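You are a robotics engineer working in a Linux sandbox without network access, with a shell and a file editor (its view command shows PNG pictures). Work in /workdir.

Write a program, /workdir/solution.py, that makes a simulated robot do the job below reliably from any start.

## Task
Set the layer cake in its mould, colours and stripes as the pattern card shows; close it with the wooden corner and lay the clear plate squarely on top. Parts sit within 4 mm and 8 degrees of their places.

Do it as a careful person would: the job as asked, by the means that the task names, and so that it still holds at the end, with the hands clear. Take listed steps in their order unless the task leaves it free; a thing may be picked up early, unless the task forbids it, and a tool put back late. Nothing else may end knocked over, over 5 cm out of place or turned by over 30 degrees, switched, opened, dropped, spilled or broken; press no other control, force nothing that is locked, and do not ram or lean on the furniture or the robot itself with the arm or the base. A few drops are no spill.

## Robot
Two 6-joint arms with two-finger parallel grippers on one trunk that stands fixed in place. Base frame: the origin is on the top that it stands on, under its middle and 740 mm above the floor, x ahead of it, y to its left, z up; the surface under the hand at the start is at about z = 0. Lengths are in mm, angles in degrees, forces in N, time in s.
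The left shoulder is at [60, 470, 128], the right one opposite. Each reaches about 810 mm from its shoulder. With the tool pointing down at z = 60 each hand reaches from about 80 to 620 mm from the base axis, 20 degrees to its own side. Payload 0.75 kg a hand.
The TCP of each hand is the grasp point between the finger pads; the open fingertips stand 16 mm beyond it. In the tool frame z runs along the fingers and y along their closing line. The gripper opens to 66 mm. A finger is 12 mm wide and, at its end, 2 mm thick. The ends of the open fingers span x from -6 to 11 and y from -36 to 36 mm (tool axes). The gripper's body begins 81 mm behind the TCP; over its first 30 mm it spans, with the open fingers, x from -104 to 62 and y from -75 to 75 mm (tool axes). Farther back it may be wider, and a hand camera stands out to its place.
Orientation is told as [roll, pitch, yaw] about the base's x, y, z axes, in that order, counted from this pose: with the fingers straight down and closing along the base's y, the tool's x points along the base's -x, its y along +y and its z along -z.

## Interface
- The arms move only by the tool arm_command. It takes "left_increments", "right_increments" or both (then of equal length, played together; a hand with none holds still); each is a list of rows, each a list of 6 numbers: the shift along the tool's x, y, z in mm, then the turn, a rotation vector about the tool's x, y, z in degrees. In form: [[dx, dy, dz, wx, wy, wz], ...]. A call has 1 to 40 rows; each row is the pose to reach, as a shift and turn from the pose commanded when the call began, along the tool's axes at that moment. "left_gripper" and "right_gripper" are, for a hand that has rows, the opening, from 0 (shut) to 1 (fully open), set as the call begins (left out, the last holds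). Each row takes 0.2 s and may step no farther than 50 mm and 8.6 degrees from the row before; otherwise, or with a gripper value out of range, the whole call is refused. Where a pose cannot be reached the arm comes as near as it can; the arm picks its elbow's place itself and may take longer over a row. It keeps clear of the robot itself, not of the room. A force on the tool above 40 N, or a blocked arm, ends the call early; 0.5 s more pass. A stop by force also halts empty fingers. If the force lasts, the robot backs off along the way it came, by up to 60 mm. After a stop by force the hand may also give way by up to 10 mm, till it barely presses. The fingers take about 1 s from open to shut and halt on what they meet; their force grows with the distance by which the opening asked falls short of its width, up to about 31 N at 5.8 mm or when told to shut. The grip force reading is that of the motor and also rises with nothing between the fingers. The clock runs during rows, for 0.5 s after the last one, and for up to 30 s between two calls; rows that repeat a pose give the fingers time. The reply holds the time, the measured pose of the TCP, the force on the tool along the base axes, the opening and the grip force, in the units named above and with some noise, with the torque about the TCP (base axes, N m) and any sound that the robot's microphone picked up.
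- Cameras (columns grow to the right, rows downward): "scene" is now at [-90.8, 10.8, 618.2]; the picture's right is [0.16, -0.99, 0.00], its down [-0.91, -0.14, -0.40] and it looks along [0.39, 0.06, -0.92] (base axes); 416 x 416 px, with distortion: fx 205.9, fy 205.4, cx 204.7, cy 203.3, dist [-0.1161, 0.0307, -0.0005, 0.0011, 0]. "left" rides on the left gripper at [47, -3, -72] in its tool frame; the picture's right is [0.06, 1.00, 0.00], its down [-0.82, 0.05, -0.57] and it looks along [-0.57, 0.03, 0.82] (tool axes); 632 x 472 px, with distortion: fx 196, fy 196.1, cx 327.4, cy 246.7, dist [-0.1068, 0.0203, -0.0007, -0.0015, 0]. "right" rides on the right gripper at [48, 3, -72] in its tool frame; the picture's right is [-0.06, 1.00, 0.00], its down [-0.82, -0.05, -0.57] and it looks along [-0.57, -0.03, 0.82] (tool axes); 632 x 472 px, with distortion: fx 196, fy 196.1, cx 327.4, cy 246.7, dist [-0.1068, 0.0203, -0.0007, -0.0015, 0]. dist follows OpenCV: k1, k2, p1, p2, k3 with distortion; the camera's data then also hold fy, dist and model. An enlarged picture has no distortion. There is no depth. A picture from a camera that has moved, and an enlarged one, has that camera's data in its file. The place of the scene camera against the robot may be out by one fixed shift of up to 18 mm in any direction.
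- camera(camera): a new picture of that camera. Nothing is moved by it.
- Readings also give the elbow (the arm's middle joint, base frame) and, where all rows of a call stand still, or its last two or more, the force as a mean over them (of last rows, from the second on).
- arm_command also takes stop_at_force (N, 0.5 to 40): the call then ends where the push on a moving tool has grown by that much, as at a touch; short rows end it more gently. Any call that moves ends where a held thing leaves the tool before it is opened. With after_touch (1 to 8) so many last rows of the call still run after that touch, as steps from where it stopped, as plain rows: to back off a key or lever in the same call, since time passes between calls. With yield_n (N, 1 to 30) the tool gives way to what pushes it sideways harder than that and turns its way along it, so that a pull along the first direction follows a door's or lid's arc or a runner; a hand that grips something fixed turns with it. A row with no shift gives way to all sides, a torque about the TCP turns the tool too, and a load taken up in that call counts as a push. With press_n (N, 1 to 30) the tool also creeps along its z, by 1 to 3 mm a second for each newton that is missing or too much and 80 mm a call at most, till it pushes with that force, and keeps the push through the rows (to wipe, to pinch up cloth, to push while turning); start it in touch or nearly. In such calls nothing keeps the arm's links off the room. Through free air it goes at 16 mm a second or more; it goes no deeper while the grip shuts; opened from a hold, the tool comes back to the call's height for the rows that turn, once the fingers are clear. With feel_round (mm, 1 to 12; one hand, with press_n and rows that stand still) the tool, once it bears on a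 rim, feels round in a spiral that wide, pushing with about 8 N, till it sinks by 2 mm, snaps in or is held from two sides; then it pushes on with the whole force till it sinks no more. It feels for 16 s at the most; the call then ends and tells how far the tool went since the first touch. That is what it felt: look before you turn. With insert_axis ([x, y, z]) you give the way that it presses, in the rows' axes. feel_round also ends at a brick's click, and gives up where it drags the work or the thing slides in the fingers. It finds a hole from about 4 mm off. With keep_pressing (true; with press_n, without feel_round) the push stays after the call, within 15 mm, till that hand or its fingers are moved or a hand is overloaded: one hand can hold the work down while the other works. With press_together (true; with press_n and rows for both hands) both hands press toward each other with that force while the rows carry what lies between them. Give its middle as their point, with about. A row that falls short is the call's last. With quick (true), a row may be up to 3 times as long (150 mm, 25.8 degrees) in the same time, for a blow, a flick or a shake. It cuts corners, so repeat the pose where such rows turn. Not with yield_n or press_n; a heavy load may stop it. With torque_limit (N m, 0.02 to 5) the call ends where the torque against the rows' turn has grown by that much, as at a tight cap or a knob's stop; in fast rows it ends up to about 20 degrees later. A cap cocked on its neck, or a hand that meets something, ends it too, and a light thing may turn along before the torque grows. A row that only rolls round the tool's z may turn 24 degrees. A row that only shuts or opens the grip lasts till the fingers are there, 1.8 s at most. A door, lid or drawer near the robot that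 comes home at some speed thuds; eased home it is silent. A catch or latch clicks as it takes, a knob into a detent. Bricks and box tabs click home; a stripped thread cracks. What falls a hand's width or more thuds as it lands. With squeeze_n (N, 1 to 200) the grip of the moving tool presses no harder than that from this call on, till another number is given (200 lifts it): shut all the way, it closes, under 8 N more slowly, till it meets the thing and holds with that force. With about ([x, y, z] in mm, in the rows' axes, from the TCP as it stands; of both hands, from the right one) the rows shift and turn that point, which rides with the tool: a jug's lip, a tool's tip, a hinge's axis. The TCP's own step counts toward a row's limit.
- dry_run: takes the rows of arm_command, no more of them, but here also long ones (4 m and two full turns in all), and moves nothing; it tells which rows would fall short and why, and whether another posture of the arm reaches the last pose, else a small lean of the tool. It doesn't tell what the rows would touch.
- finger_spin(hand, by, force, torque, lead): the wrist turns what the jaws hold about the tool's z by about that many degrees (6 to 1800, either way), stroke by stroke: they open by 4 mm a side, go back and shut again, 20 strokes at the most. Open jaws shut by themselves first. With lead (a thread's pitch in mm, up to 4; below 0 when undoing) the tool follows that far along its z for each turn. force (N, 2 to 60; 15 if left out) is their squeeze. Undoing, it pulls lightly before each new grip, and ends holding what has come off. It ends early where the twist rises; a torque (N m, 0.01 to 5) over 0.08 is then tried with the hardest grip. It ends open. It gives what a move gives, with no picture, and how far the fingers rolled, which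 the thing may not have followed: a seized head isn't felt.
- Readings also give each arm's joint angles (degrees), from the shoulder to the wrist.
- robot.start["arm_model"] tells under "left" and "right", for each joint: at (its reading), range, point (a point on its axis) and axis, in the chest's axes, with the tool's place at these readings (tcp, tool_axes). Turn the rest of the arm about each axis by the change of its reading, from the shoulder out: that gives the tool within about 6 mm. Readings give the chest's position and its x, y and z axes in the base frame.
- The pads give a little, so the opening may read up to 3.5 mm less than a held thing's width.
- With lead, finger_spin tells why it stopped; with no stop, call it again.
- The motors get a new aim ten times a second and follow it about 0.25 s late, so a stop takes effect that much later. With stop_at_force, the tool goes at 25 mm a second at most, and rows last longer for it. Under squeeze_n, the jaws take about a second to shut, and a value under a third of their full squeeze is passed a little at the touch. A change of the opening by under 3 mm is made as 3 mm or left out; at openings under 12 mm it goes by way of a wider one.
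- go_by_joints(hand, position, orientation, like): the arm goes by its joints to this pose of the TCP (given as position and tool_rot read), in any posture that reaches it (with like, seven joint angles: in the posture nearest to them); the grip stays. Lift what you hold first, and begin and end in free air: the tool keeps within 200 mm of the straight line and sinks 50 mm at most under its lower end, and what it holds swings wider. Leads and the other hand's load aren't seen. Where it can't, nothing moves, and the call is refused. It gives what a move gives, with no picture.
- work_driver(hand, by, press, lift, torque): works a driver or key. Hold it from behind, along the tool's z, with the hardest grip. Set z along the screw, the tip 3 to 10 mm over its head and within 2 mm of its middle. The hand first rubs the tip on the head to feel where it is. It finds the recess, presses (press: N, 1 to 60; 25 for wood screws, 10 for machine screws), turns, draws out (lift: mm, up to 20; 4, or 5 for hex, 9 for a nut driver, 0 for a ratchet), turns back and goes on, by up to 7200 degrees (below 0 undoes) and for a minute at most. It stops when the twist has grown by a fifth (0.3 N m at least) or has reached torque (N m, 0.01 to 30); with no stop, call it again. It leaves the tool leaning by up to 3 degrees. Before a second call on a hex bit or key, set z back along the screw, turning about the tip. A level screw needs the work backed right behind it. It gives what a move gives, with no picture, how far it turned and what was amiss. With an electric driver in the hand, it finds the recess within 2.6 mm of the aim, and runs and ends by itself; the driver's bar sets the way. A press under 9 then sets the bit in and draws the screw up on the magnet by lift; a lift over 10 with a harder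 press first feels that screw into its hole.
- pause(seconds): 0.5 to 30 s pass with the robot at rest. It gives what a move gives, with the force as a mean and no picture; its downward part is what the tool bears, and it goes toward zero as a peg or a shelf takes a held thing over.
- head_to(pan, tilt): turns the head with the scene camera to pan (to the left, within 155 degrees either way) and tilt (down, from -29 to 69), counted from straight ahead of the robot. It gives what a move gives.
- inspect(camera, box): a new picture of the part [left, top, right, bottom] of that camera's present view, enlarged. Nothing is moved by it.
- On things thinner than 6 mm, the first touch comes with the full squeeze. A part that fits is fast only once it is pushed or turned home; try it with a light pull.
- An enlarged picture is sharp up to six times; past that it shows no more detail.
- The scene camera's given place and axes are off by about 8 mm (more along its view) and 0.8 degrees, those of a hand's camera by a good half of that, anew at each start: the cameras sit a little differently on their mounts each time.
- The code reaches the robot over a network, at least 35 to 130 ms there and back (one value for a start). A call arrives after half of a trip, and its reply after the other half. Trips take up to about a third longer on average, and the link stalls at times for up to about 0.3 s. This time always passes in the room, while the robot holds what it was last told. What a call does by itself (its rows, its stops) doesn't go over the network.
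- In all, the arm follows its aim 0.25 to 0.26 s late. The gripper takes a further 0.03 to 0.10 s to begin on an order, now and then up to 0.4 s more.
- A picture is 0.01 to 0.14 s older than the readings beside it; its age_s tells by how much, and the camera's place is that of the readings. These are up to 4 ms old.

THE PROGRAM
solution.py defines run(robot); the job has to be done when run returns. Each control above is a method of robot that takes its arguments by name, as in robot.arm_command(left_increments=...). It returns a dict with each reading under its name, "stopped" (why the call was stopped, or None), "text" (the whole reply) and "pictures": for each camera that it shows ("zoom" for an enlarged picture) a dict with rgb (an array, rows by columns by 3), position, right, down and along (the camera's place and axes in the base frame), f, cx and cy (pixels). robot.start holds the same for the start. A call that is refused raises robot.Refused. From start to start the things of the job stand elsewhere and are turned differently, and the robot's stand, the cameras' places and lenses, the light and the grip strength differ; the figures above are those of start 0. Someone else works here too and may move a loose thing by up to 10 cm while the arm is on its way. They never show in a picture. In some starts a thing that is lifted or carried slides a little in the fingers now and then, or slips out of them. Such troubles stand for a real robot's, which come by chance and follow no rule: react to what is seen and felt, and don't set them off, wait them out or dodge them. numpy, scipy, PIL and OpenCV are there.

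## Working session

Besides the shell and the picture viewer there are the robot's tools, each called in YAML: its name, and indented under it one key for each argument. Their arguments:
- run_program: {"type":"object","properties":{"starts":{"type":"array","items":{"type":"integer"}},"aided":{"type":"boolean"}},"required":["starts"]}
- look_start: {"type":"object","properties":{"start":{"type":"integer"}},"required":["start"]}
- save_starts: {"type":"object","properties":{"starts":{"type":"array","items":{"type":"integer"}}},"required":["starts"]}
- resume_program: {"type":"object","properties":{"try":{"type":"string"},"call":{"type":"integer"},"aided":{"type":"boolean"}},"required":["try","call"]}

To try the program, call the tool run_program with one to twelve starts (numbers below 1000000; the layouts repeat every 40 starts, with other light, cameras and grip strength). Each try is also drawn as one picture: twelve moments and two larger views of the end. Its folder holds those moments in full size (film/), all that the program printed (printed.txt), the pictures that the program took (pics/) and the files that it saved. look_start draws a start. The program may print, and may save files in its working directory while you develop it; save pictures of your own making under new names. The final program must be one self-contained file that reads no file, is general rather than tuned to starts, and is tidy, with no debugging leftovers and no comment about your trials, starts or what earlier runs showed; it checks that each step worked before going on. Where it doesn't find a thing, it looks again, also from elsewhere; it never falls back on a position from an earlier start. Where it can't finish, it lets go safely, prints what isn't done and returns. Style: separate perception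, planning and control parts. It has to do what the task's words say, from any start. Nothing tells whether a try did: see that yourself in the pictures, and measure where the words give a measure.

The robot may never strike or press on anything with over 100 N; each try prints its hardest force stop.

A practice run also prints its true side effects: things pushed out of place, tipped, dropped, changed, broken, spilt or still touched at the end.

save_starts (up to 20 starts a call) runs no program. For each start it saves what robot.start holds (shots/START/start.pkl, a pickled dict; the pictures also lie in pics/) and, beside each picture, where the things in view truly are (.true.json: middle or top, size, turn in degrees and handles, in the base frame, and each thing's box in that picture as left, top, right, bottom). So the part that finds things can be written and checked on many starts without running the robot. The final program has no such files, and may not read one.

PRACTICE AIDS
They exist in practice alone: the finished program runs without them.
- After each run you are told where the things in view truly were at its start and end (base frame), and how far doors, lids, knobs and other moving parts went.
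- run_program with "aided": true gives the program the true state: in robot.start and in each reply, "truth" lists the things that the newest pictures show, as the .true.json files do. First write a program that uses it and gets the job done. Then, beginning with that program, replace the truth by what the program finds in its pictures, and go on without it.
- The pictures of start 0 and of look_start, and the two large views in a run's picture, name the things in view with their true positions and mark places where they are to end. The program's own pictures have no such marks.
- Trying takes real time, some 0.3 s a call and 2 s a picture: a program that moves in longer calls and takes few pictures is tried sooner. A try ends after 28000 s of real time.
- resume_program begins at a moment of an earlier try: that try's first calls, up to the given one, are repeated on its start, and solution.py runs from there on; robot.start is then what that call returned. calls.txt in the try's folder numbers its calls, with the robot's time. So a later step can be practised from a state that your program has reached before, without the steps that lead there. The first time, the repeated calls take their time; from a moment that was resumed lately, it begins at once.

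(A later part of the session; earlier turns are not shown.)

```bash
cd /workdir; cat src/55_eyes.py
```

```text
# ----------------------------------------------------------------------------------------------
# Perception, part 3: the cameras, and what is known of the table
# ----------------------------------------------------------------------------------------------

class Scene:
    """The things as last seen. The cake holds the blocks in the mould by (row, column).

    The spots are the places on the trays where the blocks stood at first.
    """

    def __init__(self):
        self.pattern = self.mould = self.corner = self.plate = self.backdrop = None
        self.loose, self.spots, self.cake = [], [], {}
        self.closed = self.covered = False
        self.held = set()

    def things(self):
        """All that rests on the table or in the mould."""
        things = [self.mould, self.corner, self.plate, *self.cake.values(), *self.loose]
        return [thing for thing in things if thing and thing not in self.held]

    def lacking(self, colour):
        """How many blocks of that colour the pattern needs beyond those that are known."""
        needed = [cell[0] for row in self.pattern for cell in row]
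        return needed.count(colour) - [thing.colour for thing in [*self.things(), *self.held]].count(colour)

    def missing(self):
        """The names of what the job needs and isn't known."""
        names = [name for name in ("corner", "plate") if not getattr(self, name)]
        return names + [colour + " block" for colour in CAKE if self.lacking(colour) > 0]

    def unknown(self):
        """The blocks of which only the rough place is known."""
        return [block for block in self.loose if not block.is_known]

    def has_room_at(self, point):
        """Whether a point is before the cards."""
        if self.backdrop is None:
            return point[0] < 480
        return point[0] < min(520, self.backdrop[np.abs(self.backdrop[:, 1] - point[1]).argsort()[:3], 0].min())

    def around(self, thing):
        return [other for other in self.things()
                if other is not thing and other.is_known and other.distance([thing.middle]) < 120]

    def is_on_mould(self, thing):
        local = apply(inv(self.mould.pose), thing.corners())
        return bool((np.abs(local[:, :2]).max(1) < SLAB_HALF).any())

    def is_stray(self, block):
        return lean_of(block.pose) > 8 or block.level > TRAY_TOP + 6 or self.is_on_mould(block)

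    def clear_height(self):
        """The height at which things can be carried over all others."""
        top = max([thing.corners()[:, 2].max() for thing in self.things()], default=0.0)
        return max(CARRY_HEIGHT, top + 15)

    def undone(self):
        count = len(CELLS) - len(self.cake)
        steps = [(count, f"{count} blocks aren't in the mould"), (not self.closed, "the wooden corner isn't on"),
                 (not self.covered, "the plate isn't on top")]
        return [words for is_open, words in steps if is_open]

    def set_in_mould(self):
        parts = [part for part, is_set in ((self.corner, self.closed), (self.plate, self.covered)) if is_set]
        return [self.mould, *self.cake.values(), *parts]

    def move_mould(self, pose):
        motion = pose @ inv(self.mould.pose)
        for body in self.set_in_mould():
            body.pose = motion @ body.pose

    def in_mould(self, body):
        return inv(self.mould.pose) @ body.pose


def add_lacking_blocks(view, scene):
    for colour in CAKE:
        if scene.lacking(colour) > 0:
            scene.loose += find_blocks(view, scene, colour, scene.lacking(colour))


class HeadEye:
    """The scene camera, which sees the whole table."""

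    AIMS = [(0, 62), (-14, 66), (14, 58)]

    def __init__(self, robot):
        self.robot = robot
        self.aim = None
        self.correction = np.eye(4)

    def view(self, attempt=0):
        aim = self.AIMS[attempt % len(self.AIMS)]
        if aim != self.aim:
            self.robot.head_to(pan=aim[0], tilt=aim[1])
            self.aim = aim
        lens = self.robot.start["pictures"]["scene"]
        tiles = []
        for down in (-0.33, 0.19):
            for right in (-0.5, 0.0, 0.5):
                centre = np.array([lens["cx"] + right * lens["f"], lens["cy"] + down * lens["f"]])
                box = np.clip(np.r_[centre - 0.3 * lens["f"], centre + 0.3 * lens["f"]], 0, lens["rgb"].shape[0])
                tiles.append(self.robot.inspect(camera="scene", box=box.astype(int).tolist())["pictures"]["zoom"])
        picture = stitched(tiles)
        view = View(picture, white_gain(picture["rgb"]))
        view.pose = view.read @ self.correction
        return view

    def survey(self, scene, attempt):
        """Brings the scene up to date with a new view, but for what the hands hold."""
        view = self.view(attempt)
        masks = colour_masks(view)
        scene.pattern = scene.pattern or read_card(masks)
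        if not scene.pattern:
            raise Trouble("the pattern card can't be read")
        self.survey_mould(view, masks, scene)
        self.survey_parts(view, masks, scene)
        self.survey_blocks(view, scene)
        if scene.backdrop is None:
            self.calibrate(view, scene)
            self.survey_blocks(view, scene)
            scene.backdrop = find_backdrop(view, masks)
            scene.spots = [block.place.copy() for block in scene.loose if block.is_known]

    def survey_mould(self, view, masks, scene):
        """Follows the mould, or else finds it, and by its size the camera's true height."""
        motion = follow(view, scene.set_in_mould()) if scene.mould else None
        if motion is not None:
            return scene.move_mould(motion @ scene.mould.pose)
        believed = view.pose
        for rise in (0, 15, -15, 30, -30):
            view.pose = raised(believed, rise)
            found = find_mould(view, masks)
            if found:
                fit(view, {found: (15, 15, 0, 0, 0, 3)}, (0, 0, 15, 0, 0, 0), reaches=(6, 4, 3, 2.5))
                scene.mould = scene.mould or found
                return scene.move_mould(found.pose)
        raise Trouble("the mould can't be found")

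    def survey_parts(self, view, masks, scene):
        scene.closed = scene.closed and is_in_place(view, scene.corner, scene.things())
        scene.covered = scene.covered and is_in_place(view, scene.plate, scene.things())
        if not scene.closed and scene.corner not in scene.held:
            scene.corner = find_corner(view, masks, scene.mould) or find_fallen_corner(view, masks, scene)
        if not scene.covered and scene.plate not in scene.held:
            scene.plate = find_plate(view, masks, scene)

    def survey_blocks(self, view, scene):
        scene.loose = [block for block in scene.loose if block.is_known]
        if scene.loose:
            others = scene.set_in_mould() + trays_under(scene.loose)
            fit(view, dict.fromkeys(scene.loose, (3, 3, 0, 0, 0, 3)), others=others, reaches=(5, 3, 2.5))
            scene.loose = [block for block in scene.loose if block.match > 0.6]
        add_lacking_blocks(view, scene)
        if not scene.closed and not scene.missing() and not scene.unknown():
            scene.cake = {cell: block for cell, block in scene.cake.items() if is_in_place(view, block, scene.things())}
            add_lacking_blocks(view, scene)

    def calibrate(self, view, scene):
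        """Finds the camera's height and slant from the known sizes and levels of the things."""
        play = {thing: (15, 15, 0, 0, 0, 3) for thing in scene.things() if thing.is_known}
        fit(view, play, (0, 0, 12, 0.8, 0.8, 0), trays_under(scene.loose), reaches=(5, 4, 3, 2.5))
        self.correction = inv(view.read) @ view.pose


class HandEye:
    """The camera on a hand. What it sees tells where that hand truly is."""

    NEAR, WIDE = [167, 78, 487, 318], [47, 0, 607, 420]
    SLIDES = [(0, 0, 0), (0, 3, 0), (0, 0, 12), (0, 0, -12), (4, 0, 0), (-4, 0, 0), (0, 6, 0), (0, 3, 24), (0, 3, -24)]

    def __init__(self, robot, arm):
        self.robot, self.arm = robot, arm
        self.gain = white_gain(robot.start["pictures"][arm.side]["rgb"])

    def view(self, wide=False):
        arm = self.arm
        view = View(self.robot.inspect(camera=arm.side, box=self.WIDE if wide else self.NEAR)["pictures"]["zoom"], self.gain)
        arm.read = view.read @ inv(arm.mount)
        view.pose = arm.tool @ arm.mount
        view.carry(fingers_body(arm.tip, arm.gap + 0.5))
        if arm.held:
            arm.held.pose = arm.tip @ arm.hold
            view.held = as_gripped(arm.held, arm.hold, arm.gap)
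            view.carry(view.held)
        return view

    def find_fingers(self):
        """Measures where the empty fingers lie in the camera's view; tells whether it could."""
        view = self.view()
        view.riders.clear()
        guesses = [fingers_body(self.arm.tool @ shift(x, y, 17), self.arm.gap) for x in (-3, 3, 9) for y in (-6, 0, 6)]
        for guess in guesses:
            fit(view, {guess: (5, 5, 5, 0.5, 0.5, 0.5)}, reaches=(12, 8, 5, 3, 2.5))
        best = max(guesses, key=lambda guess: guess.match * guess.seen)
        if best.match > 0.7:
            self.arm.fingers = inv(self.arm.tool) @ best.pose
        return best.match > 0.7

    def locate(self, view, anchors, play, others=()):
        """Finds the hand's pose against the anchors, then against all things in play, which it refines.

        It tells whether the anchors were where they can be; if not, nothing changes.
        """
        arm, believed = self.arm, view.pose
        rest = [*others, *(body for body in play if body not in anchors)]
        spans = (6,) if arm.drift.is_fresh(arm.joints) else (6, 28, 60)
        if align(view, anchors, rest, spans) < 0.55:
            view.pose = believed
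            return False
        fit(view, play, (6, 6, 6, 2, 2, 2), others, (5, 3, 2.5))
        tool = view.pose @ inv(arm.mount)
        to_tool = lever(tool[:3, 3] - view.pose[:3, 3])
        arm.drift.learn(arm.joints, step_between(arm.read, tool), to_tool @ view.doubt @ to_tool.T)
        return True

    def locate_near(self, view, scene, place):
        """Finds the hand's pose among the well-known blocks round a place, and the mould if that is near."""
        play = {block: (1, 1, 0, 0, 0, 4) for block in scene.loose if norm(block.place - place) < 140 and block.is_known}
        if norm(scene.mould.place - place) < 150:
            play.update(dict.fromkeys(scene.set_in_mould(), 0.0))
        others = [block for block in scene.loose if block not in play] + trays_under(scene.loose)
        return bool(play) and self.locate(view, list(play), play, others)

    def locate_block(self, view, scene, block):
        """Finds the hand's pose among the things round a loose block, and that block's own pose."""
        if not self.locate_near(view, scene, block.place):
            return False
        others = scene.around(block)
        if block.match < 0.75:
            fit_best(view, block, [block.pose], (2, 2, 2, 3, 3, 4), others + trays_under(scene.loose))
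        return block.match > 0.6

    def search(self, scene):
        """Looks for the things that the scene camera has missed."""
        view = self.view(wide=True)
        self.locate_near(view, scene, self.arm.tip[:3, 3] * (1, 1, 0))
        add_lacking_blocks(view, scene)
        masks = colour_masks(view)
        scene.corner = scene.corner or find_corner(view, masks, scene.mould) or find_fallen_corner(view, masks, scene)
        scene.plate = scene.plate or find_plate(view, masks, scene)

    def locate_part(self, view, scene, part):
        """Finds the hand's pose against the wooden corner or the plate, wherever that lies."""
        if scene.is_on_mould(part):
            return self.locate_mould(view, scene, [part]) and self.find_in_mould(view, scene, part, [part.pose])
        if not self.locate(view, [part], {part: 0.0}):
            return False
        if part is scene.plate:
            square_up(view, part, [scene.mould])
        return True

    def locate_mould(self, view, scene, others=()):
        play = {body: (0.4, 0.4, 0, 0, 0, 0.7) for body in scene.set_in_mould()}
        play[scene.mould] = 0.0
        return self.locate(view, list(play), play, others)

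    def find_in_mould(self, view, scene, thing, guesses):
        """Measures the pose of a thing that should lie as one of the guesses has it; tells whether it could."""
        others = [body for body in scene.set_in_mould() if body is not thing]
        if thing is scene.plate:
            return fit_best(view, thing, guesses, (3, 3, 0, 0, 0, 0), others) > 0.55 and square_up(view, thing, others)
        return fit_best(view, thing, guesses, (2, 2, 1.5, 3, 3, 3), others) > 0.6

    def check_hold(self, view, others, anew=False):
        """Tells whether the held thing is in the fingers; measures how it lies there, anew or if it has slid."""
        arm, held = self.arm, view.held
        del view.riders[held]
        tip = view.pose @ inv(arm.mount) @ arm.fingers
        held.pose = tip @ arm.hold
        if held.name == "plate":
            square_up(view, held, others)
            found = arm.gap > KNOB_RADIUS
        else:
            fit(view, {held: 0.0}, others=others, reaches=(2.5,))
            if anew or held.match < 0.75:
                play = lever(held.place - tip[:3, 3]) @ np.kron(np.eye(2), tip[:3, :3]) * (2, 1, 2, 1.5, 3, 1.5)
                starts = [tip @ shift(x, 0, z) @ turn(y=swing) @ arm.hold for x, z, swing in self.SLIDES]
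                fit_best(view, held, starts, play, others, enough=0.8)
            found = held.match > 0.6
        if found:
            arm.hold = inv(tip) @ held.pose
        held.pose = tip @ arm.hold
        view.carry(held)
        return found
```

```bash
cd /workdir; cat src/60_plan.py
```

```text
# ----------------------------------------------------------------------------------------------
# Planning: which block goes where, in which hand and held how
# ----------------------------------------------------------------------------------------------

GRIP_DEPTH = 11.0       # how far the fingertips reach down a block
LEAN = 12.0             # a block is set down leaning from its neighbour, to leave room for a finger
SEAM = 0.3              # the least gap aimed at between two blocks
CAKE_SQUEEZE = 3.5      # N, half of what dents cake
WOOD_SQUEEZE = 30.0
CORNER_DEPTH = 7.0      # a shallow grip, as the inner finger has to stay above the cake
CORNER_TIP = 6.0        # so the corner is tipped till its holes reach the pins
KNOB_DEPTH = 18.0
MOST_STEPS, MOST_MISHAPS = 60, 14
HAND_SHAPE = box_corners((-104, -75, -127), (75, 75, -97))

Setting = namedtuple("Setting", "heading lean pitch cost")
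Transfer = namedtuple("Transfer", "arm block grasp gap setting cost")


def cell_place(cell):
    """Where a cell's middle is in the mould."""
    return (1.5 - np.array(cell)) * PITCH


def grasp_on(turned, pitch):
    """The fingertips' pose on a block: turned about the upright, pitched about their closing line."""
    return turn(z=turned) @ shift(z=BLOCK_HEIGHT - GRIP_DEPTH) @ turn(y=pitch) @ DOWN


def leaning(setting):
    """Tips a block in the mould over its foot's edge, away from the neighbour on the fingers' line."""
    if setting.heading % 180:
        return shift(x=-BLOCK / 2) @ turn(y=-setting.lean) @ shift(x=BLOCK / 2)
    return shift(y=-BLOCK / 2) @ turn(x=setting.lean) @ shift(y=BLOCK / 2)


def settings_for(cell):
    """The ways to hold a block as it is set in a cell, the plainest first."""
    settings = []
    for heading in (0, 90, 180, 270):
        along, across = cell if heading % 180 else cell[::-1]
        for lean in ([LEAN] if along else [0.0, LEAN]):
            if (along, across) == (3, 0):
                continue    # it would lean on a pin
            for pitch in (0, 8, -8, 14, -14, 20, -20, 26):
                cost = lean / 3 + (pitch / 10) ** 2 + {0: 0.0, 90: 0.3, 180: 2.0, 270: 0.3}[heading]
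                settings.append(Setting(heading, lean, pitch, cost))
    return sorted(settings, key=lambda setting: setting.cost)


def keeps_off_robot(arm, tip):
    """Whether the gripper's body keeps off the mast and the arm's shoulder. A leaning hand needs more room."""
    def room(points):
        local = apply(inv(tip), points)
        return np.linalg.norm(local - np.clip(local, HAND_SHAPE[0], HAND_SHAPE[-1]), axis=1).min()

    mast = [(-0.2 * z, 0, z) for z in range(0, 300, 20)]
    shoulder = [(*arm.chain.points[0, :2], z) for z in range(0, 150, 20)]
    return room(mast) > 45 + 0.6 * lean_of(tip) and room(shoulder) > 55 + 1.45 * lean_of(tip)


def strain(arm, scene, tip, rise):
    """What it costs to have the fingertips there and rise above; infinite where they can't be."""
    hand = apply(tip, HAND_SHAPE)
    behind = np.abs(scene.backdrop[:, 1] - hand[:, 1:2]) < 60
    to_cards = np.where(behind, scene.backdrop[:, 0] + 0.53 * hand[:, 2:] - hand[:, :1], np.inf).min()
    wrist = apply(raised(tip, rise), (0, 0, -arm.chain.wrist_length - 16))
    if to_cards < -15 or not keeps_off_robot(arm, tip) or norm(wrist - arm.chain.points[1]) > arm.chain.length + 10:
        return np.inf
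    postures = [arm.posture(pose) for pose in (raised(tip, rise), tip)]
    if any(joints is None or arm.chain.room(joints) < 7 or joints[2] < 22 for joints in postures):
        return np.inf
    return max(0.0, 50 - postures[0][2]) / 4 + max(0.0, 25 - to_cards) / 3


def finger_points(gap):
    """Points all over the open fingers, in the fingertips' frame."""
    return [(x, side * (gap / 2 + thick), -back) for back in (0, 4, 8, 12, 17, 24, 32, 42, 52, 62) for side in (-1, 1)
            for x in np.linspace(-5 - 0.367 * back, 5 + 0.2 * back, 4) for thick in (0, 1.65 + 0.435 * back)]


def finger_room(scene, tip, gap, but):
    """How far the fingers keep from all things but one."""
    points = apply(tip, finger_points(gap))
    return min(thing.distance(points) for thing in {scene.mould, *scene.around(but)})


def opening_for(scene, thing, tip, width=BLOCK):
    """The widest opening from which the fingers can shut on a thing, and what it costs."""
    best = (None, np.inf)
    for slack, cost in ((3, 12.0), (5, 5.0), (8, 2.0), (12, 0.5), (18, 0.0)):
        if finger_room(scene, tip, width + slack, thing) < slack / 4:
            break
        best = (width + slack, cost)
    return best


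def hand_is_clear(scene, tip):
    """Whether the gripper's body keeps off the table and the things on it."""
    points = apply(tip, np.mgrid[-104:77:15, -75:76:15, -127:-96:30].reshape(3, -1).T)
    return points[:, 2].min() > TRAY_TOP + 10 and all(thing.distance(points) > 8 for thing in scene.things())


def above(tip, height):
    """The fingertips' pose drawn upward, as nearly as that can be done square to their closing line."""
    way = np.array([0, 0, 1]) - tip[2, 1] * tip[:3, 1]
    return shift(*way * height / way[2]) @ tip


def route(start, goal):
    """The poses by which a hand gets from start to goal in front of the mast and the shoulders."""
    rear, front = sorted([start, goal], key=lambda pose: pose[0, 3])
    if rear[0, 3] > 125 or abs(start[1, 3] - goal[1, 3]) < 80:
        return [goal]
    return [shift(x=front[0, 3] - rear[0, 3]) @ rear, goal]


def best_transfer(arms, scene, cell, block, known):
    """The least costly way to bring a block to a cell. known keeps the strains worked out so far."""
    def cached(function, key, *arguments):
        if key not in known:
            known[key] = function(*arguments)
        return known[key]

    best = Transfer(None, block, None, None, None, np.inf)
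    stripes = 90 if scene.pattern[cell[0]][cell[1]][1] else 0
    foot = scene.mould.pose @ shift(*cell_place(cell), FLOOR)
    for setting in settings_for(cell):
        for arm, half in product(arms, (0, 180)):
            if setting.cost >= best.cost:
                return best
            turned = (setting.heading - stripes + half) % 360
            grasp = grasp_on(turned, setting.pitch)
            gap, cost = cached(opening_for, (block, turned, setting.pitch), scene, block, block.pose @ grasp)
            cost += setting.cost + cached(strain, (arm, block, turned, setting.pitch), arm, scene, block.pose @ grasp,
                                          CARRY_HEIGHT - block.place[2])
            if cost < best.cost:
                tip = foot @ leaning(setting) @ grasp_on(setting.heading, setting.pitch)
                cost += cached(strain, (arm, cell, setting), arm, scene, tip, CARRY_HEIGHT - FLOOR)
                cost += abs(wrap(yaw_of(block.pose) + turned)) / 180
            if cost < best.cost:
                best = Transfer(arm, block, grasp, gap, setting, cost)
    return best


def plan_transfer(arms, scene, cell):
    """Chooses the block for a cell so that the other cells of its colour can still be served.

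    The transfer has no arm if that block has to be moved elsewhere first.
    """
    colour = scene.pattern[cell[0]][cell[1]][0]
    cells = [other for other in CELLS if other not in scene.cake and scene.pattern[other[0]][other[1]][0] == colour]
    blocks = [block for block in scene.loose if block.colour == colour]
    known = {}
    transfers = [[best_transfer(arms, scene, other, block, known) for block in blocks] for other in cells]
    costs = np.array([[min(transfer.cost, 1000) for transfer in row] for row in transfers])
    costs[0] *= 1.01
    return transfers[0][linear_sum_assignment(costs)[1][0]]


def put_down_pitches(hold):
    """The pitches of the hand at which a block so held comes to rest, upright if it can, each with its cost."""
    choices = []
    for pitch in range(-45, 46, 3):
        carried = turn(y=pitch) @ DOWN @ hold
        tilt = np.degrees(np.arccos(min(1.0, np.abs(carried[2, :3]).max())))
        if tilt < 18:
            choices.append((40 * (lean_of(carried) > 45) + (tilt / 5) ** 2 + (pitch / 15) ** 2, pitch))
    return sorted(choices)


def plan_put_down(arm, scene, block, hold):
    """The fingertips' pose with which a block so held is best set on a tray, and what that costs."""
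    things = [thing for thing in scene.things() if thing is not block]
    places = []
    for spot in scene.spots:
        room = min(thing.distance([spot + (0, 0, 20)]) for thing in things)
        if room > 32:
            places.append((max(0.0, 55 - room) / 4 + abs(arm.chain.radius(shift(*spot)) - 330) / 80, tuple(spot)))
    trials = sorted((cost + place_cost + abs(yaw) / 90, pitch, yaw, spot) for cost, pitch in put_down_pitches(hold)
                    for place_cost, spot in places for yaw in range(-180, 180, 30))
    best = (None, np.inf)
    for cost, pitch, yaw, spot in trials:
        if cost >= best[1]:
            break
        tip = turn(z=yaw) @ turn(y=pitch) @ DOWN
        corners = apply(tip @ hold, block.solids[0].corners)
        tip[:3, 3] = np.subtract(spot, (*corners.mean(0)[:2], corners[:, 2].min()))
        fingers = apply(tip, finger_points(OPENING))
        if hand_is_clear(scene, tip) and all(thing.distance(fingers) > 3 for thing in things):
            best = min(best, (tip, cost + strain(arm, scene, tip, CARRY_HEIGHT - TRAY_TOP)), key=lambda entry: entry[1])
    return best


def stray_grasps(block):
    """The grasps that a block offers however it lies, each with the width between the fingers and a cost."""
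    for axis, width in zip(block.pose[:3, :3].T, (BLOCK, BLOCK, BLOCK_HEIGHT)):
        if abs(axis[2]) < 0.6:
            up = np.array([0, 0, 1]) - axis[2] * axis
            frame = shift(*block.middle)
            frame[:3, :3] = np.c_[np.cross(axis, up) / norm(up), axis, up / norm(up)]
            top = min(apply(inv(frame), block.corners())[:, 2].max(), BLOCK_HEIGHT / 2)
            for half, pitch, aside, depth in product((0, 180), (0, -15, 15, -30, 30, -38, 38, -45, 45), (0, -4, 4, -8, 8),
                                                     (GRIP_DEPTH, 6)):
                tip = frame @ turn(z=half) @ shift(aside, 0, top - depth) @ turn(y=pitch) @ DOWN
                cost = (pitch / 15) ** 2 + (aside / 2.5) ** 2 + 2 * (GRIP_DEPTH - depth) + 20 * axis[2] ** 2
                yield inv(block.pose) @ tip, width, cost


def plan_relay(arms, scene, block):
    """How a stray block is taken up so that it can be stood on a tray, or at least be laid there."""
    trials = []
    for grasp, width, cost in stray_grasps(block):
        pitches = put_down_pitches(inv(grasp))
        if pitches:
            trials.append((cost + pitches[0][0], cost, grasp, width))
    best = Transfer(None, block, None, None, None, np.inf)
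    for least, cost, grasp, width in sorted(trials, key=lambda trial: trial[0]):
        tip = block.pose @ grasp
        if least + 4 >= best.cost:
            break
        gap, squeezing = opening_for(scene, block, tip, width)
        for arm in arms if gap and hand_is_clear(scene, tip) else []:
            taking = squeezing + strain(arm, scene, tip, CARRY_HEIGHT - block.level)
            if least + taking + 4 < best.cost:
                total = cost + taking + plan_put_down(arm, scene, block, inv(grasp))[1]
                best = min(best, Transfer(arm, block, grasp, gap, None, total), key=lambda transfer: transfer.cost)
    if not best.arm:
        raise Trouble(f"the {block.name} lies where no hand can take it")
    return best


def resting_place(scene, cell):
    """Where a block's middle is to stand in the mould: in its cell, and clear of its neighbours."""
    place = cell_place(cell) + SEAM
    for axis in (0, 1):
        neighbour = scene.cake.get((cell[0] - 1, cell[1]) if axis == 0 else (cell[0], cell[1] - 1))
        if neighbour:
            face = apply(inv(scene.mould.pose), neighbour.corners())[:, axis].min()
            place[axis] = min(place[axis], face - BLOCK / 2 - SEAM)
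    return place


def fits_cell(scene, block, cell):
    """Whether a block stands in the mould as that cell needs it, and near enough to be pushed home."""
    colour, across = scene.pattern[cell[0]][cell[1]]
    pose = scene.in_mould(block)
    return (block.colour == colour and lean_of(pose) < 12 and abs(pose[2, 3] - FLOOR) < 6
            and abs(wrap(yaw_of(pose) - 90 * across, 180)) < 15 and np.abs(pose[:2, 3] - cell_place(cell)).max() < 10)


def plan_push(arms, scene, cell, axis):
    """An arm, and its shut fingertips' poses before and after it pushes a block home along an axis of the mould."""
    block, way = scene.cake[cell], np.eye(3)[axis]
    place = scene.in_mould(block)[:3, 3]
    home = resting_place(scene, cell)[axis] + SEAM
    best = (np.inf, None, None, None)
    for arm, heading, aside in product(arms, (0, 90, 180, 270), (0, 4)):
        lead = inv(turn(z=heading) @ DOWN)[:3, :3] @ way
        lean, thickness = (26, 1.7) if abs(lead[1]) > 0.5 else (14, 5.0) if lead[0] > 0 else (23, 5.0)
        contact = np.where(way, home - BLOCK / 2, place - (aside, aside, 0))
        contact[2] = PIN_TOP + 1.5
        after = shift(*contact) @ turn(*lean * np.cross(way, (0, 0, 1))) @ shift(*-thickness * way) @ turn(z=heading) @ DOWN
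        before, after = (scene.mould.pose @ shift(*-back * way) @ after for back in (home - place[axis] + 5, 0))
        if min(finger_room(scene, tip, 0, block) for tip in (before, after)) > 1.5:
            cost = strain(arm, scene, after, 55) + lean / 10 + aside / 2 + abs(wrap(heading)) / 90
            best = min(best, (cost, arm, before, after), key=lambda entry: entry[0])
    return best[1:]


def corner_grasps():
    """The fingertips' poses on either leg of the wooden corner, best level with its centre of mass, with their costs."""
    return [(shift(*place, LEG_HEIGHT - CORNER_DEPTH) @ turn(z=heading + half) @ turn(y=pitch) @ DOWN,
             (along - 21) / 4 + (pitch / 6) ** 2)
            for along in (21, 45, 70, 100) for half in (0, 180) for pitch in (0, -15, 15)
            for place, heading in (((along, -LEG_WIDTH / 2), 0), ((-LEG_WIDTH / 2, along), 90))]


def plate_grasps():
    return [(shift(z=KNOB_TOP - KNOB_DEPTH) @ turn(z=heading) @ turn(y=pitch) @ DOWN, (pitch / 8) ** 2)
            for heading in range(0, 360, 20) for pitch in (0, -14, 14, -26, 26)]


def corner_over_pins(height, aside=0.0, tip=CORNER_TIP):
    """The corner's pose in the mould, tipped toward its holes, with these at that height over the floor."""
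    holes = HOLES.mean(0)[:2]
    tipped = turn(*np.array([-1, 1, 0]) * tip / np.sqrt(2))
    return CORNER_SEAT @ shift(*holes - aside, height) @ tipped @ shift(*-holes)


def is_seated(pose, seat, shift_limit, turn_limit):
    miss = step_between(seat, pose)
    return norm(miss[:3]) < shift_limit and norm(miss[3:]) < turn_limit


def is_on_pins(scene):
    """Whether both holes of the wooden corner are well down their pins."""
    miss = apply(scene.in_mould(scene.corner), HOLES) - apply(CORNER_SEAT, HOLES)
    return bool(np.abs(miss[:, :2]).max() < 3 and miss[:, 2].max() < PIN_TOP - FLOOR - 5)


def plan_part(arms, scene, part, grasps, width, goal):
    """The arm, the grasp and the opening with which a part is best brought to its goal in the mould."""
    best = (np.inf, None, None, None)
    for grasp, least in sorted(grasps, key=lambda entry: entry[1]):
        if least >= best[0]:
            break
        gap, squeezing = opening_for(scene, part, part.pose @ grasp, width + 2)
        for arm in arms if gap else []:
            cost = least + squeezing
            for pose in (part.pose, scene.mould.pose @ goal):
                cost += strain(arm, scene, pose @ grasp, CARRY_HEIGHT - pose[2, 3]) + abs(yaw_of(pose @ grasp @ DOWN)) / 90
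            best = min(best, (cost, arm, grasp, gap), key=lambda entry: entry[0])
    if not best[1]:
        raise Trouble(f"the {part.name} lies where no hand can take it")
    return best[1:]


def plan_put_back(arm, scene):
    """The fingertips' pose with which the held corner or plate is laid on the table, near where it came from."""
    part = arm.held
    rim = [(*point, 0) for point in circle(1.45 * PLATE_HALF, 24)] if part is scene.plate else part.edges.mean(1)
    for aside in sorted(product(range(-200, 201, 25), repeat=2), key=norm):
        pose = flat(*arm.source[:2, 3] + aside, 0, yaw_of(arm.source))
        points, tip = apply(pose, rim), pose @ inv(arm.hold)
        if (points[:, 0].max() < 190 and points[:, 0].min() > -70 and np.hypot(*points[:, :2].T).min() > 80
                and all(thing.distance(raised(np.eye(4), 10)[:3, 3] + points) > 15 for thing in scene.things())
                and strain(arm, scene, tip, CARRY_HEIGHT) < np.inf):
            return tip
    return None
```

```bash
cd /workdir; cat src/70_arm.py
```

```text
# ----------------------------------------------------------------------------------------------
# Control, part 1: moving a soft arm exactly
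# ----------------------------------------------------------------------------------------------

class Drift:
    """The step from where a tool is read to where it truly is, learnt from its camera's pictures."""

    def __init__(self, chain):
        self.chain = chain
        self.state = np.zeros(self.causes(chain.rest).shape[1])
        self.spread = np.eye(len(self.state))
        self.latest, self.remainder = np.full(6, 1000.0), np.zeros(6)

    def causes(self, joints):
        """The steps that bent joints, a shifted map and a shifted camera would each make."""
        pose, jacobian = self.chain.forward(joints)
        place = pose[:3, 3] - (250, 0, 50)
        return np.hstack([jacobian * (1.3, 1.3, 1.3, 2.5, 2.5, 2.5), jacobian * (joints - self.chain.rest) * 0.007,
                          lever(place) * (7, 7, 2, 0.2, 0.2, 1), np.eye(6, 2) * place[:2] * 0.012,
                          np.kron(np.eye(2), pose[:3, :3]) * (3, 3, 3, 0.5, 0.5, 0.5)])

    def at(self, joints):
        nearness = np.exp(-(norm(joints - self.latest) / 45) ** 4)
        return self.causes(joints) @ self.state + nearness * self.remainder

    def is_fresh(self, joints):
        """Whether the latest picture was taken near this posture."""
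        return norm(joints - self.latest) < 25

    def forget_latest(self):
        self.latest = np.full(6, 1000.0)

    def learn(self, joints, step, doubt):
        causes = self.causes(joints)
        noise = 4 * doubt + np.diag([2.0, 2.0, 2.0, 0.5, 0.5, 0.5]) ** 2
        weight = np.linalg.inv(causes @ self.spread @ causes.T + noise)
        surprise = step - causes @ self.state
        gain = self.spread @ causes.T @ weight / max(1.0, surprise @ weight @ surprise / 30)
        self.state += gain @ surprise
        self.spread -= gain @ causes @ self.spread
        self.latest, self.remainder = joints, step - causes @ self.state


class Friction:
    """How far each joint comes to rest from its command: it sags, and it trails in either way."""

    def __init__(self):
        self.learnt = np.zeros((2, 6))
        self.recent = np.zeros((2, 6))

    def lag(self, way, radius):
        """way tells for each joint how it moves, from -1 through 0 (it is to stay) to 1."""
        out = (radius - 400) / 100
        sag = np.array([0.0, 0.84 + 0.265 * out, 0.53 + 0.035 * out, 0.0, -0.05, 0.0])
        trail = np.array([0.14, 0.65 + 0.165 * out, 0.34 - 0.035 * out, 0.16, 0.18, 0.135])
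        down, up = self.learnt + self.recent
        return sag - way * trail + (down * (1 - way) + up * (1 + way)) / 2

    def leave(self, degrees):
        """What was learnt lately holds only near that posture."""
        self.recent *= np.exp(-(degrees / 30) ** 2)

    def learn(self, way, miss):
        change = np.clip(miss, -0.3, 0.3) * np.array([way == -1, way == 1])
        self.learnt += 0.1 * change
        self.recent = np.clip(self.recent + 0.5 * change, -0.3, 0.3)


class Arm:
    """One arm. Goals are true poses of the point between its fingertips, with the tool's axes."""

    def __init__(self, robot, side):
        self.robot, self.side = robot, side
        self.chain = Chain(robot.start["arm_model"][side], robot.start["chest position"])
        self.drift, self.friction = Drift(self.chain), Friction()
        self.mount = inv(self.chain.tool) @ camera_pose(robot.start["pictures"][side])
        self.fingers = shift(z=16)
        self.aim = self.held = self.hold = self.source = None
        self.note(robot.start)

    def note(self, reply):
        self.read = shift(*reply[self.side + "_position"])
        self.read[:3, :3] = Rotation.from_euler("xyz", reply[self.side + "_tool_rot"], degrees=True).as_matrix()
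        self.read = self.read @ DOWN
        self.all_joints = list(reply[self.side + "_joint angles"])
        rounded = np.array(self.all_joints)[self.chain.turning]
        exact = self.chain.solve(self.read, rounded)
        self.joints = rounded if exact is None else exact
        self.gap = reply[self.side + "_finger_gap"]

    @property
    def tool(self):
        return nudged(self.read, self.drift.at(self.joints))

    @property
    def tip(self):
        return self.tool @ self.fingers

    def held_level(self):
        self.held.pose = self.tip @ self.hold
        return self.held.level

    def posture(self, goal, seed=None):
        """The joint angles, as read, that put the fingertips at the goal, or None."""
        tool = goal @ inv(self.fingers)
        joints = self.chain.solve(nudged(tool, -self.drift.at(self.joints)), seed)
        for _ in range(2):
            if joints is not None:
                joints = self.chain.solve(nudged(tool, -self.drift.at(joints)), joints)
        return joints

    def anchor(self):
        """Makes the commanded pose a known one, at which the arm stays where it is."""
        self.aim = self.chain.forward(self.joints - self.friction.lag(np.zeros(6), self.chain.radius(self.read)))[0]
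        angles = Rotation.from_matrix((self.aim @ DOWN)[:3, :3]).as_euler("xyz", degrees=True)
        try:
            self.note(self.robot.go_by_joints(hand=self.side, position=self.aim[:3, 3].tolist(),
                                              orientation=angles.tolist(), like=self.all_joints))
        except self.robot.Refused:
            self.aim = self.read

    def command(self, aims, **options):
        rows = [step_between(np.eye(4), inv(self.aim) @ aim).tolist() for aim in aims]
        try:
            reply = self.robot.arm_command(**{self.side + "_increments": rows}, **options)
        except self.robot.Refused as refusal:
            raise Trouble(f"a move of the {self.side} arm was refused: {refusal}") from refusal
        self.aim = aims[-1]
        self.note(reply)
        return reply

    def play(self, aims, gap=None, squeeze=None):
        options = {} if gap is None else {self.side + "_gripper": float(np.clip(gap / OPENING, 0, 1))}
        if squeeze:
            options["squeeze_n"] = squeeze
        reply = self.command(aims, **options)
        short = [key for key in reply if key.startswith(self.side + " hand")]
        if reply["stopped"] or short:
            self.aim = None
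            raise Trouble(f"the {self.side} arm was stopped: {reply['stopped'] or short[0]}")

    def course(self, goals, speed):
        """The joint angles, row by row, for straight and softly begun moves through the goals."""
        course = [self.joints]
        for goal in goals:
            first, last = course[-1], self.posture(goal, course[-1])
            if last is None or self.chain.room(last) < 1:
                raise Trouble(f"the {self.side} arm can't reach {goal[:3, 3].round()}")
            ends = np.array([(self.chain.forward(joints)[0] @ self.fingers)[:3, 3] for joints in (first, last)])
            spin = np.abs(last - first).max() + abs(last[0] - first[0])
            count = int(np.ceil(max(norm(ends[1] - ends[0]) / (0.2 * speed), spin / 4.5, 2)))
            for part in np.arange(1, count) / count:
                part = part * part * (3 - 2 * part)
                between = first + part * (last - first)
                pose = self.chain.forward(between)[0]
                pose[:3, 3] = ends[0] + part * (ends[1] - ends[0])
                joints = self.chain.solve(pose @ inv(self.fingers), between)
                course.append(between if joints is None else joints)
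            course.append(last)
        return course

    def follow(self, course, gap=None):
        """Runs through the joint angles, leading each joint by as much as it will lag."""
        if self.aim is None:
            self.anchor()
        self.friction.leave(norm(course[-1] - course[0]))
        way, aims = np.zeros(6), []
        for before, joints in zip(course, course[1:]):
            way = np.clip(way + (joints - before) / (0.025, 0.025, 0.04, 0.04, 0.04, 0.2), -1, 1)
            lag = self.friction.lag(way, self.chain.radius(self.chain.forward(joints)[0]))
            last, aim = aims[-1] if aims else self.aim, self.chain.forward(joints - lag)[0]
            step = step_between(last, aim)
            count = int(max(norm(step[:3]) / 48, norm(step[3:]) / 8.2)) + 1
            aims += [nudged(last, step * (k + 1) / count) for k in range(count)]
        while aims:
            count = next((k for k, aim in enumerate(aims[:40]) if norm(step_between(self.aim, aim)[3:]) > 150), 40)
            self.play(aims[:count], gap)
            aims = aims[count:]
        self.friction.learn(way, self.joints - course[-1])

    def move(self, *goals, speed=110.0, gap=None):
        self.follow(self.course(goals, speed), gap)

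    def is_at(self, goal, within, higher, lower, point):
        miss = apply(goal, point) - apply(self.tip, point)
        return norm(miss[:2]) <= within and -higher <= miss[2] <= lower

    def settle(self, goal, within=0.4, higher=1.0, lower=1.0, point=(0, 0, 0)):
        """Brings a point that rides with the fingertips to its place at the goal, or a little higher or lower.

        The big joints stick and slip, so small misses are made good by the wrist alone.
        """
        self.move(goal, speed=40.0)
        for _ in range(8):
            if self.is_at(goal, within, higher, lower, point):
                return
            miss = apply(goal, point) - apply(self.tip, point)
            if norm(miss[:2]) > 3 or norm(step_between(self.tip, goal)[3:]) > 2:
                self.move(goal, speed=40.0)
                continue
            pose, jacobian = self.chain.forward(self.joints)
            jacobian = lever(pose[:3, :3] @ apply(self.fingers, point)) @ jacobian
            moving = [3, 4] if -higher <= miss[2] <= lower else [1, 3, 4]
            change = np.zeros(6)
            change[moving] = np.linalg.solve(jacobian[:len(moving), moving], miss[:len(moving)])
            self.follow([self.joints, self.joints + change / 2, self.joints + change])

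    def press(self, goal, force):
        """Goes toward the goal till the push has grown by that force."""
        step = step_between(self.tip, goal)
        aims = [nudged(self.aim, step * part) for part in np.linspace(0, 1, 21)[1:]]
        self.command(aims, stop_at_force=force)
        self.aim = None

    def grip(self, gap, squeeze=None, rows=1):
        if self.aim is None:
            self.anchor()
        self.play([self.aim] * rows, gap, squeeze)
```

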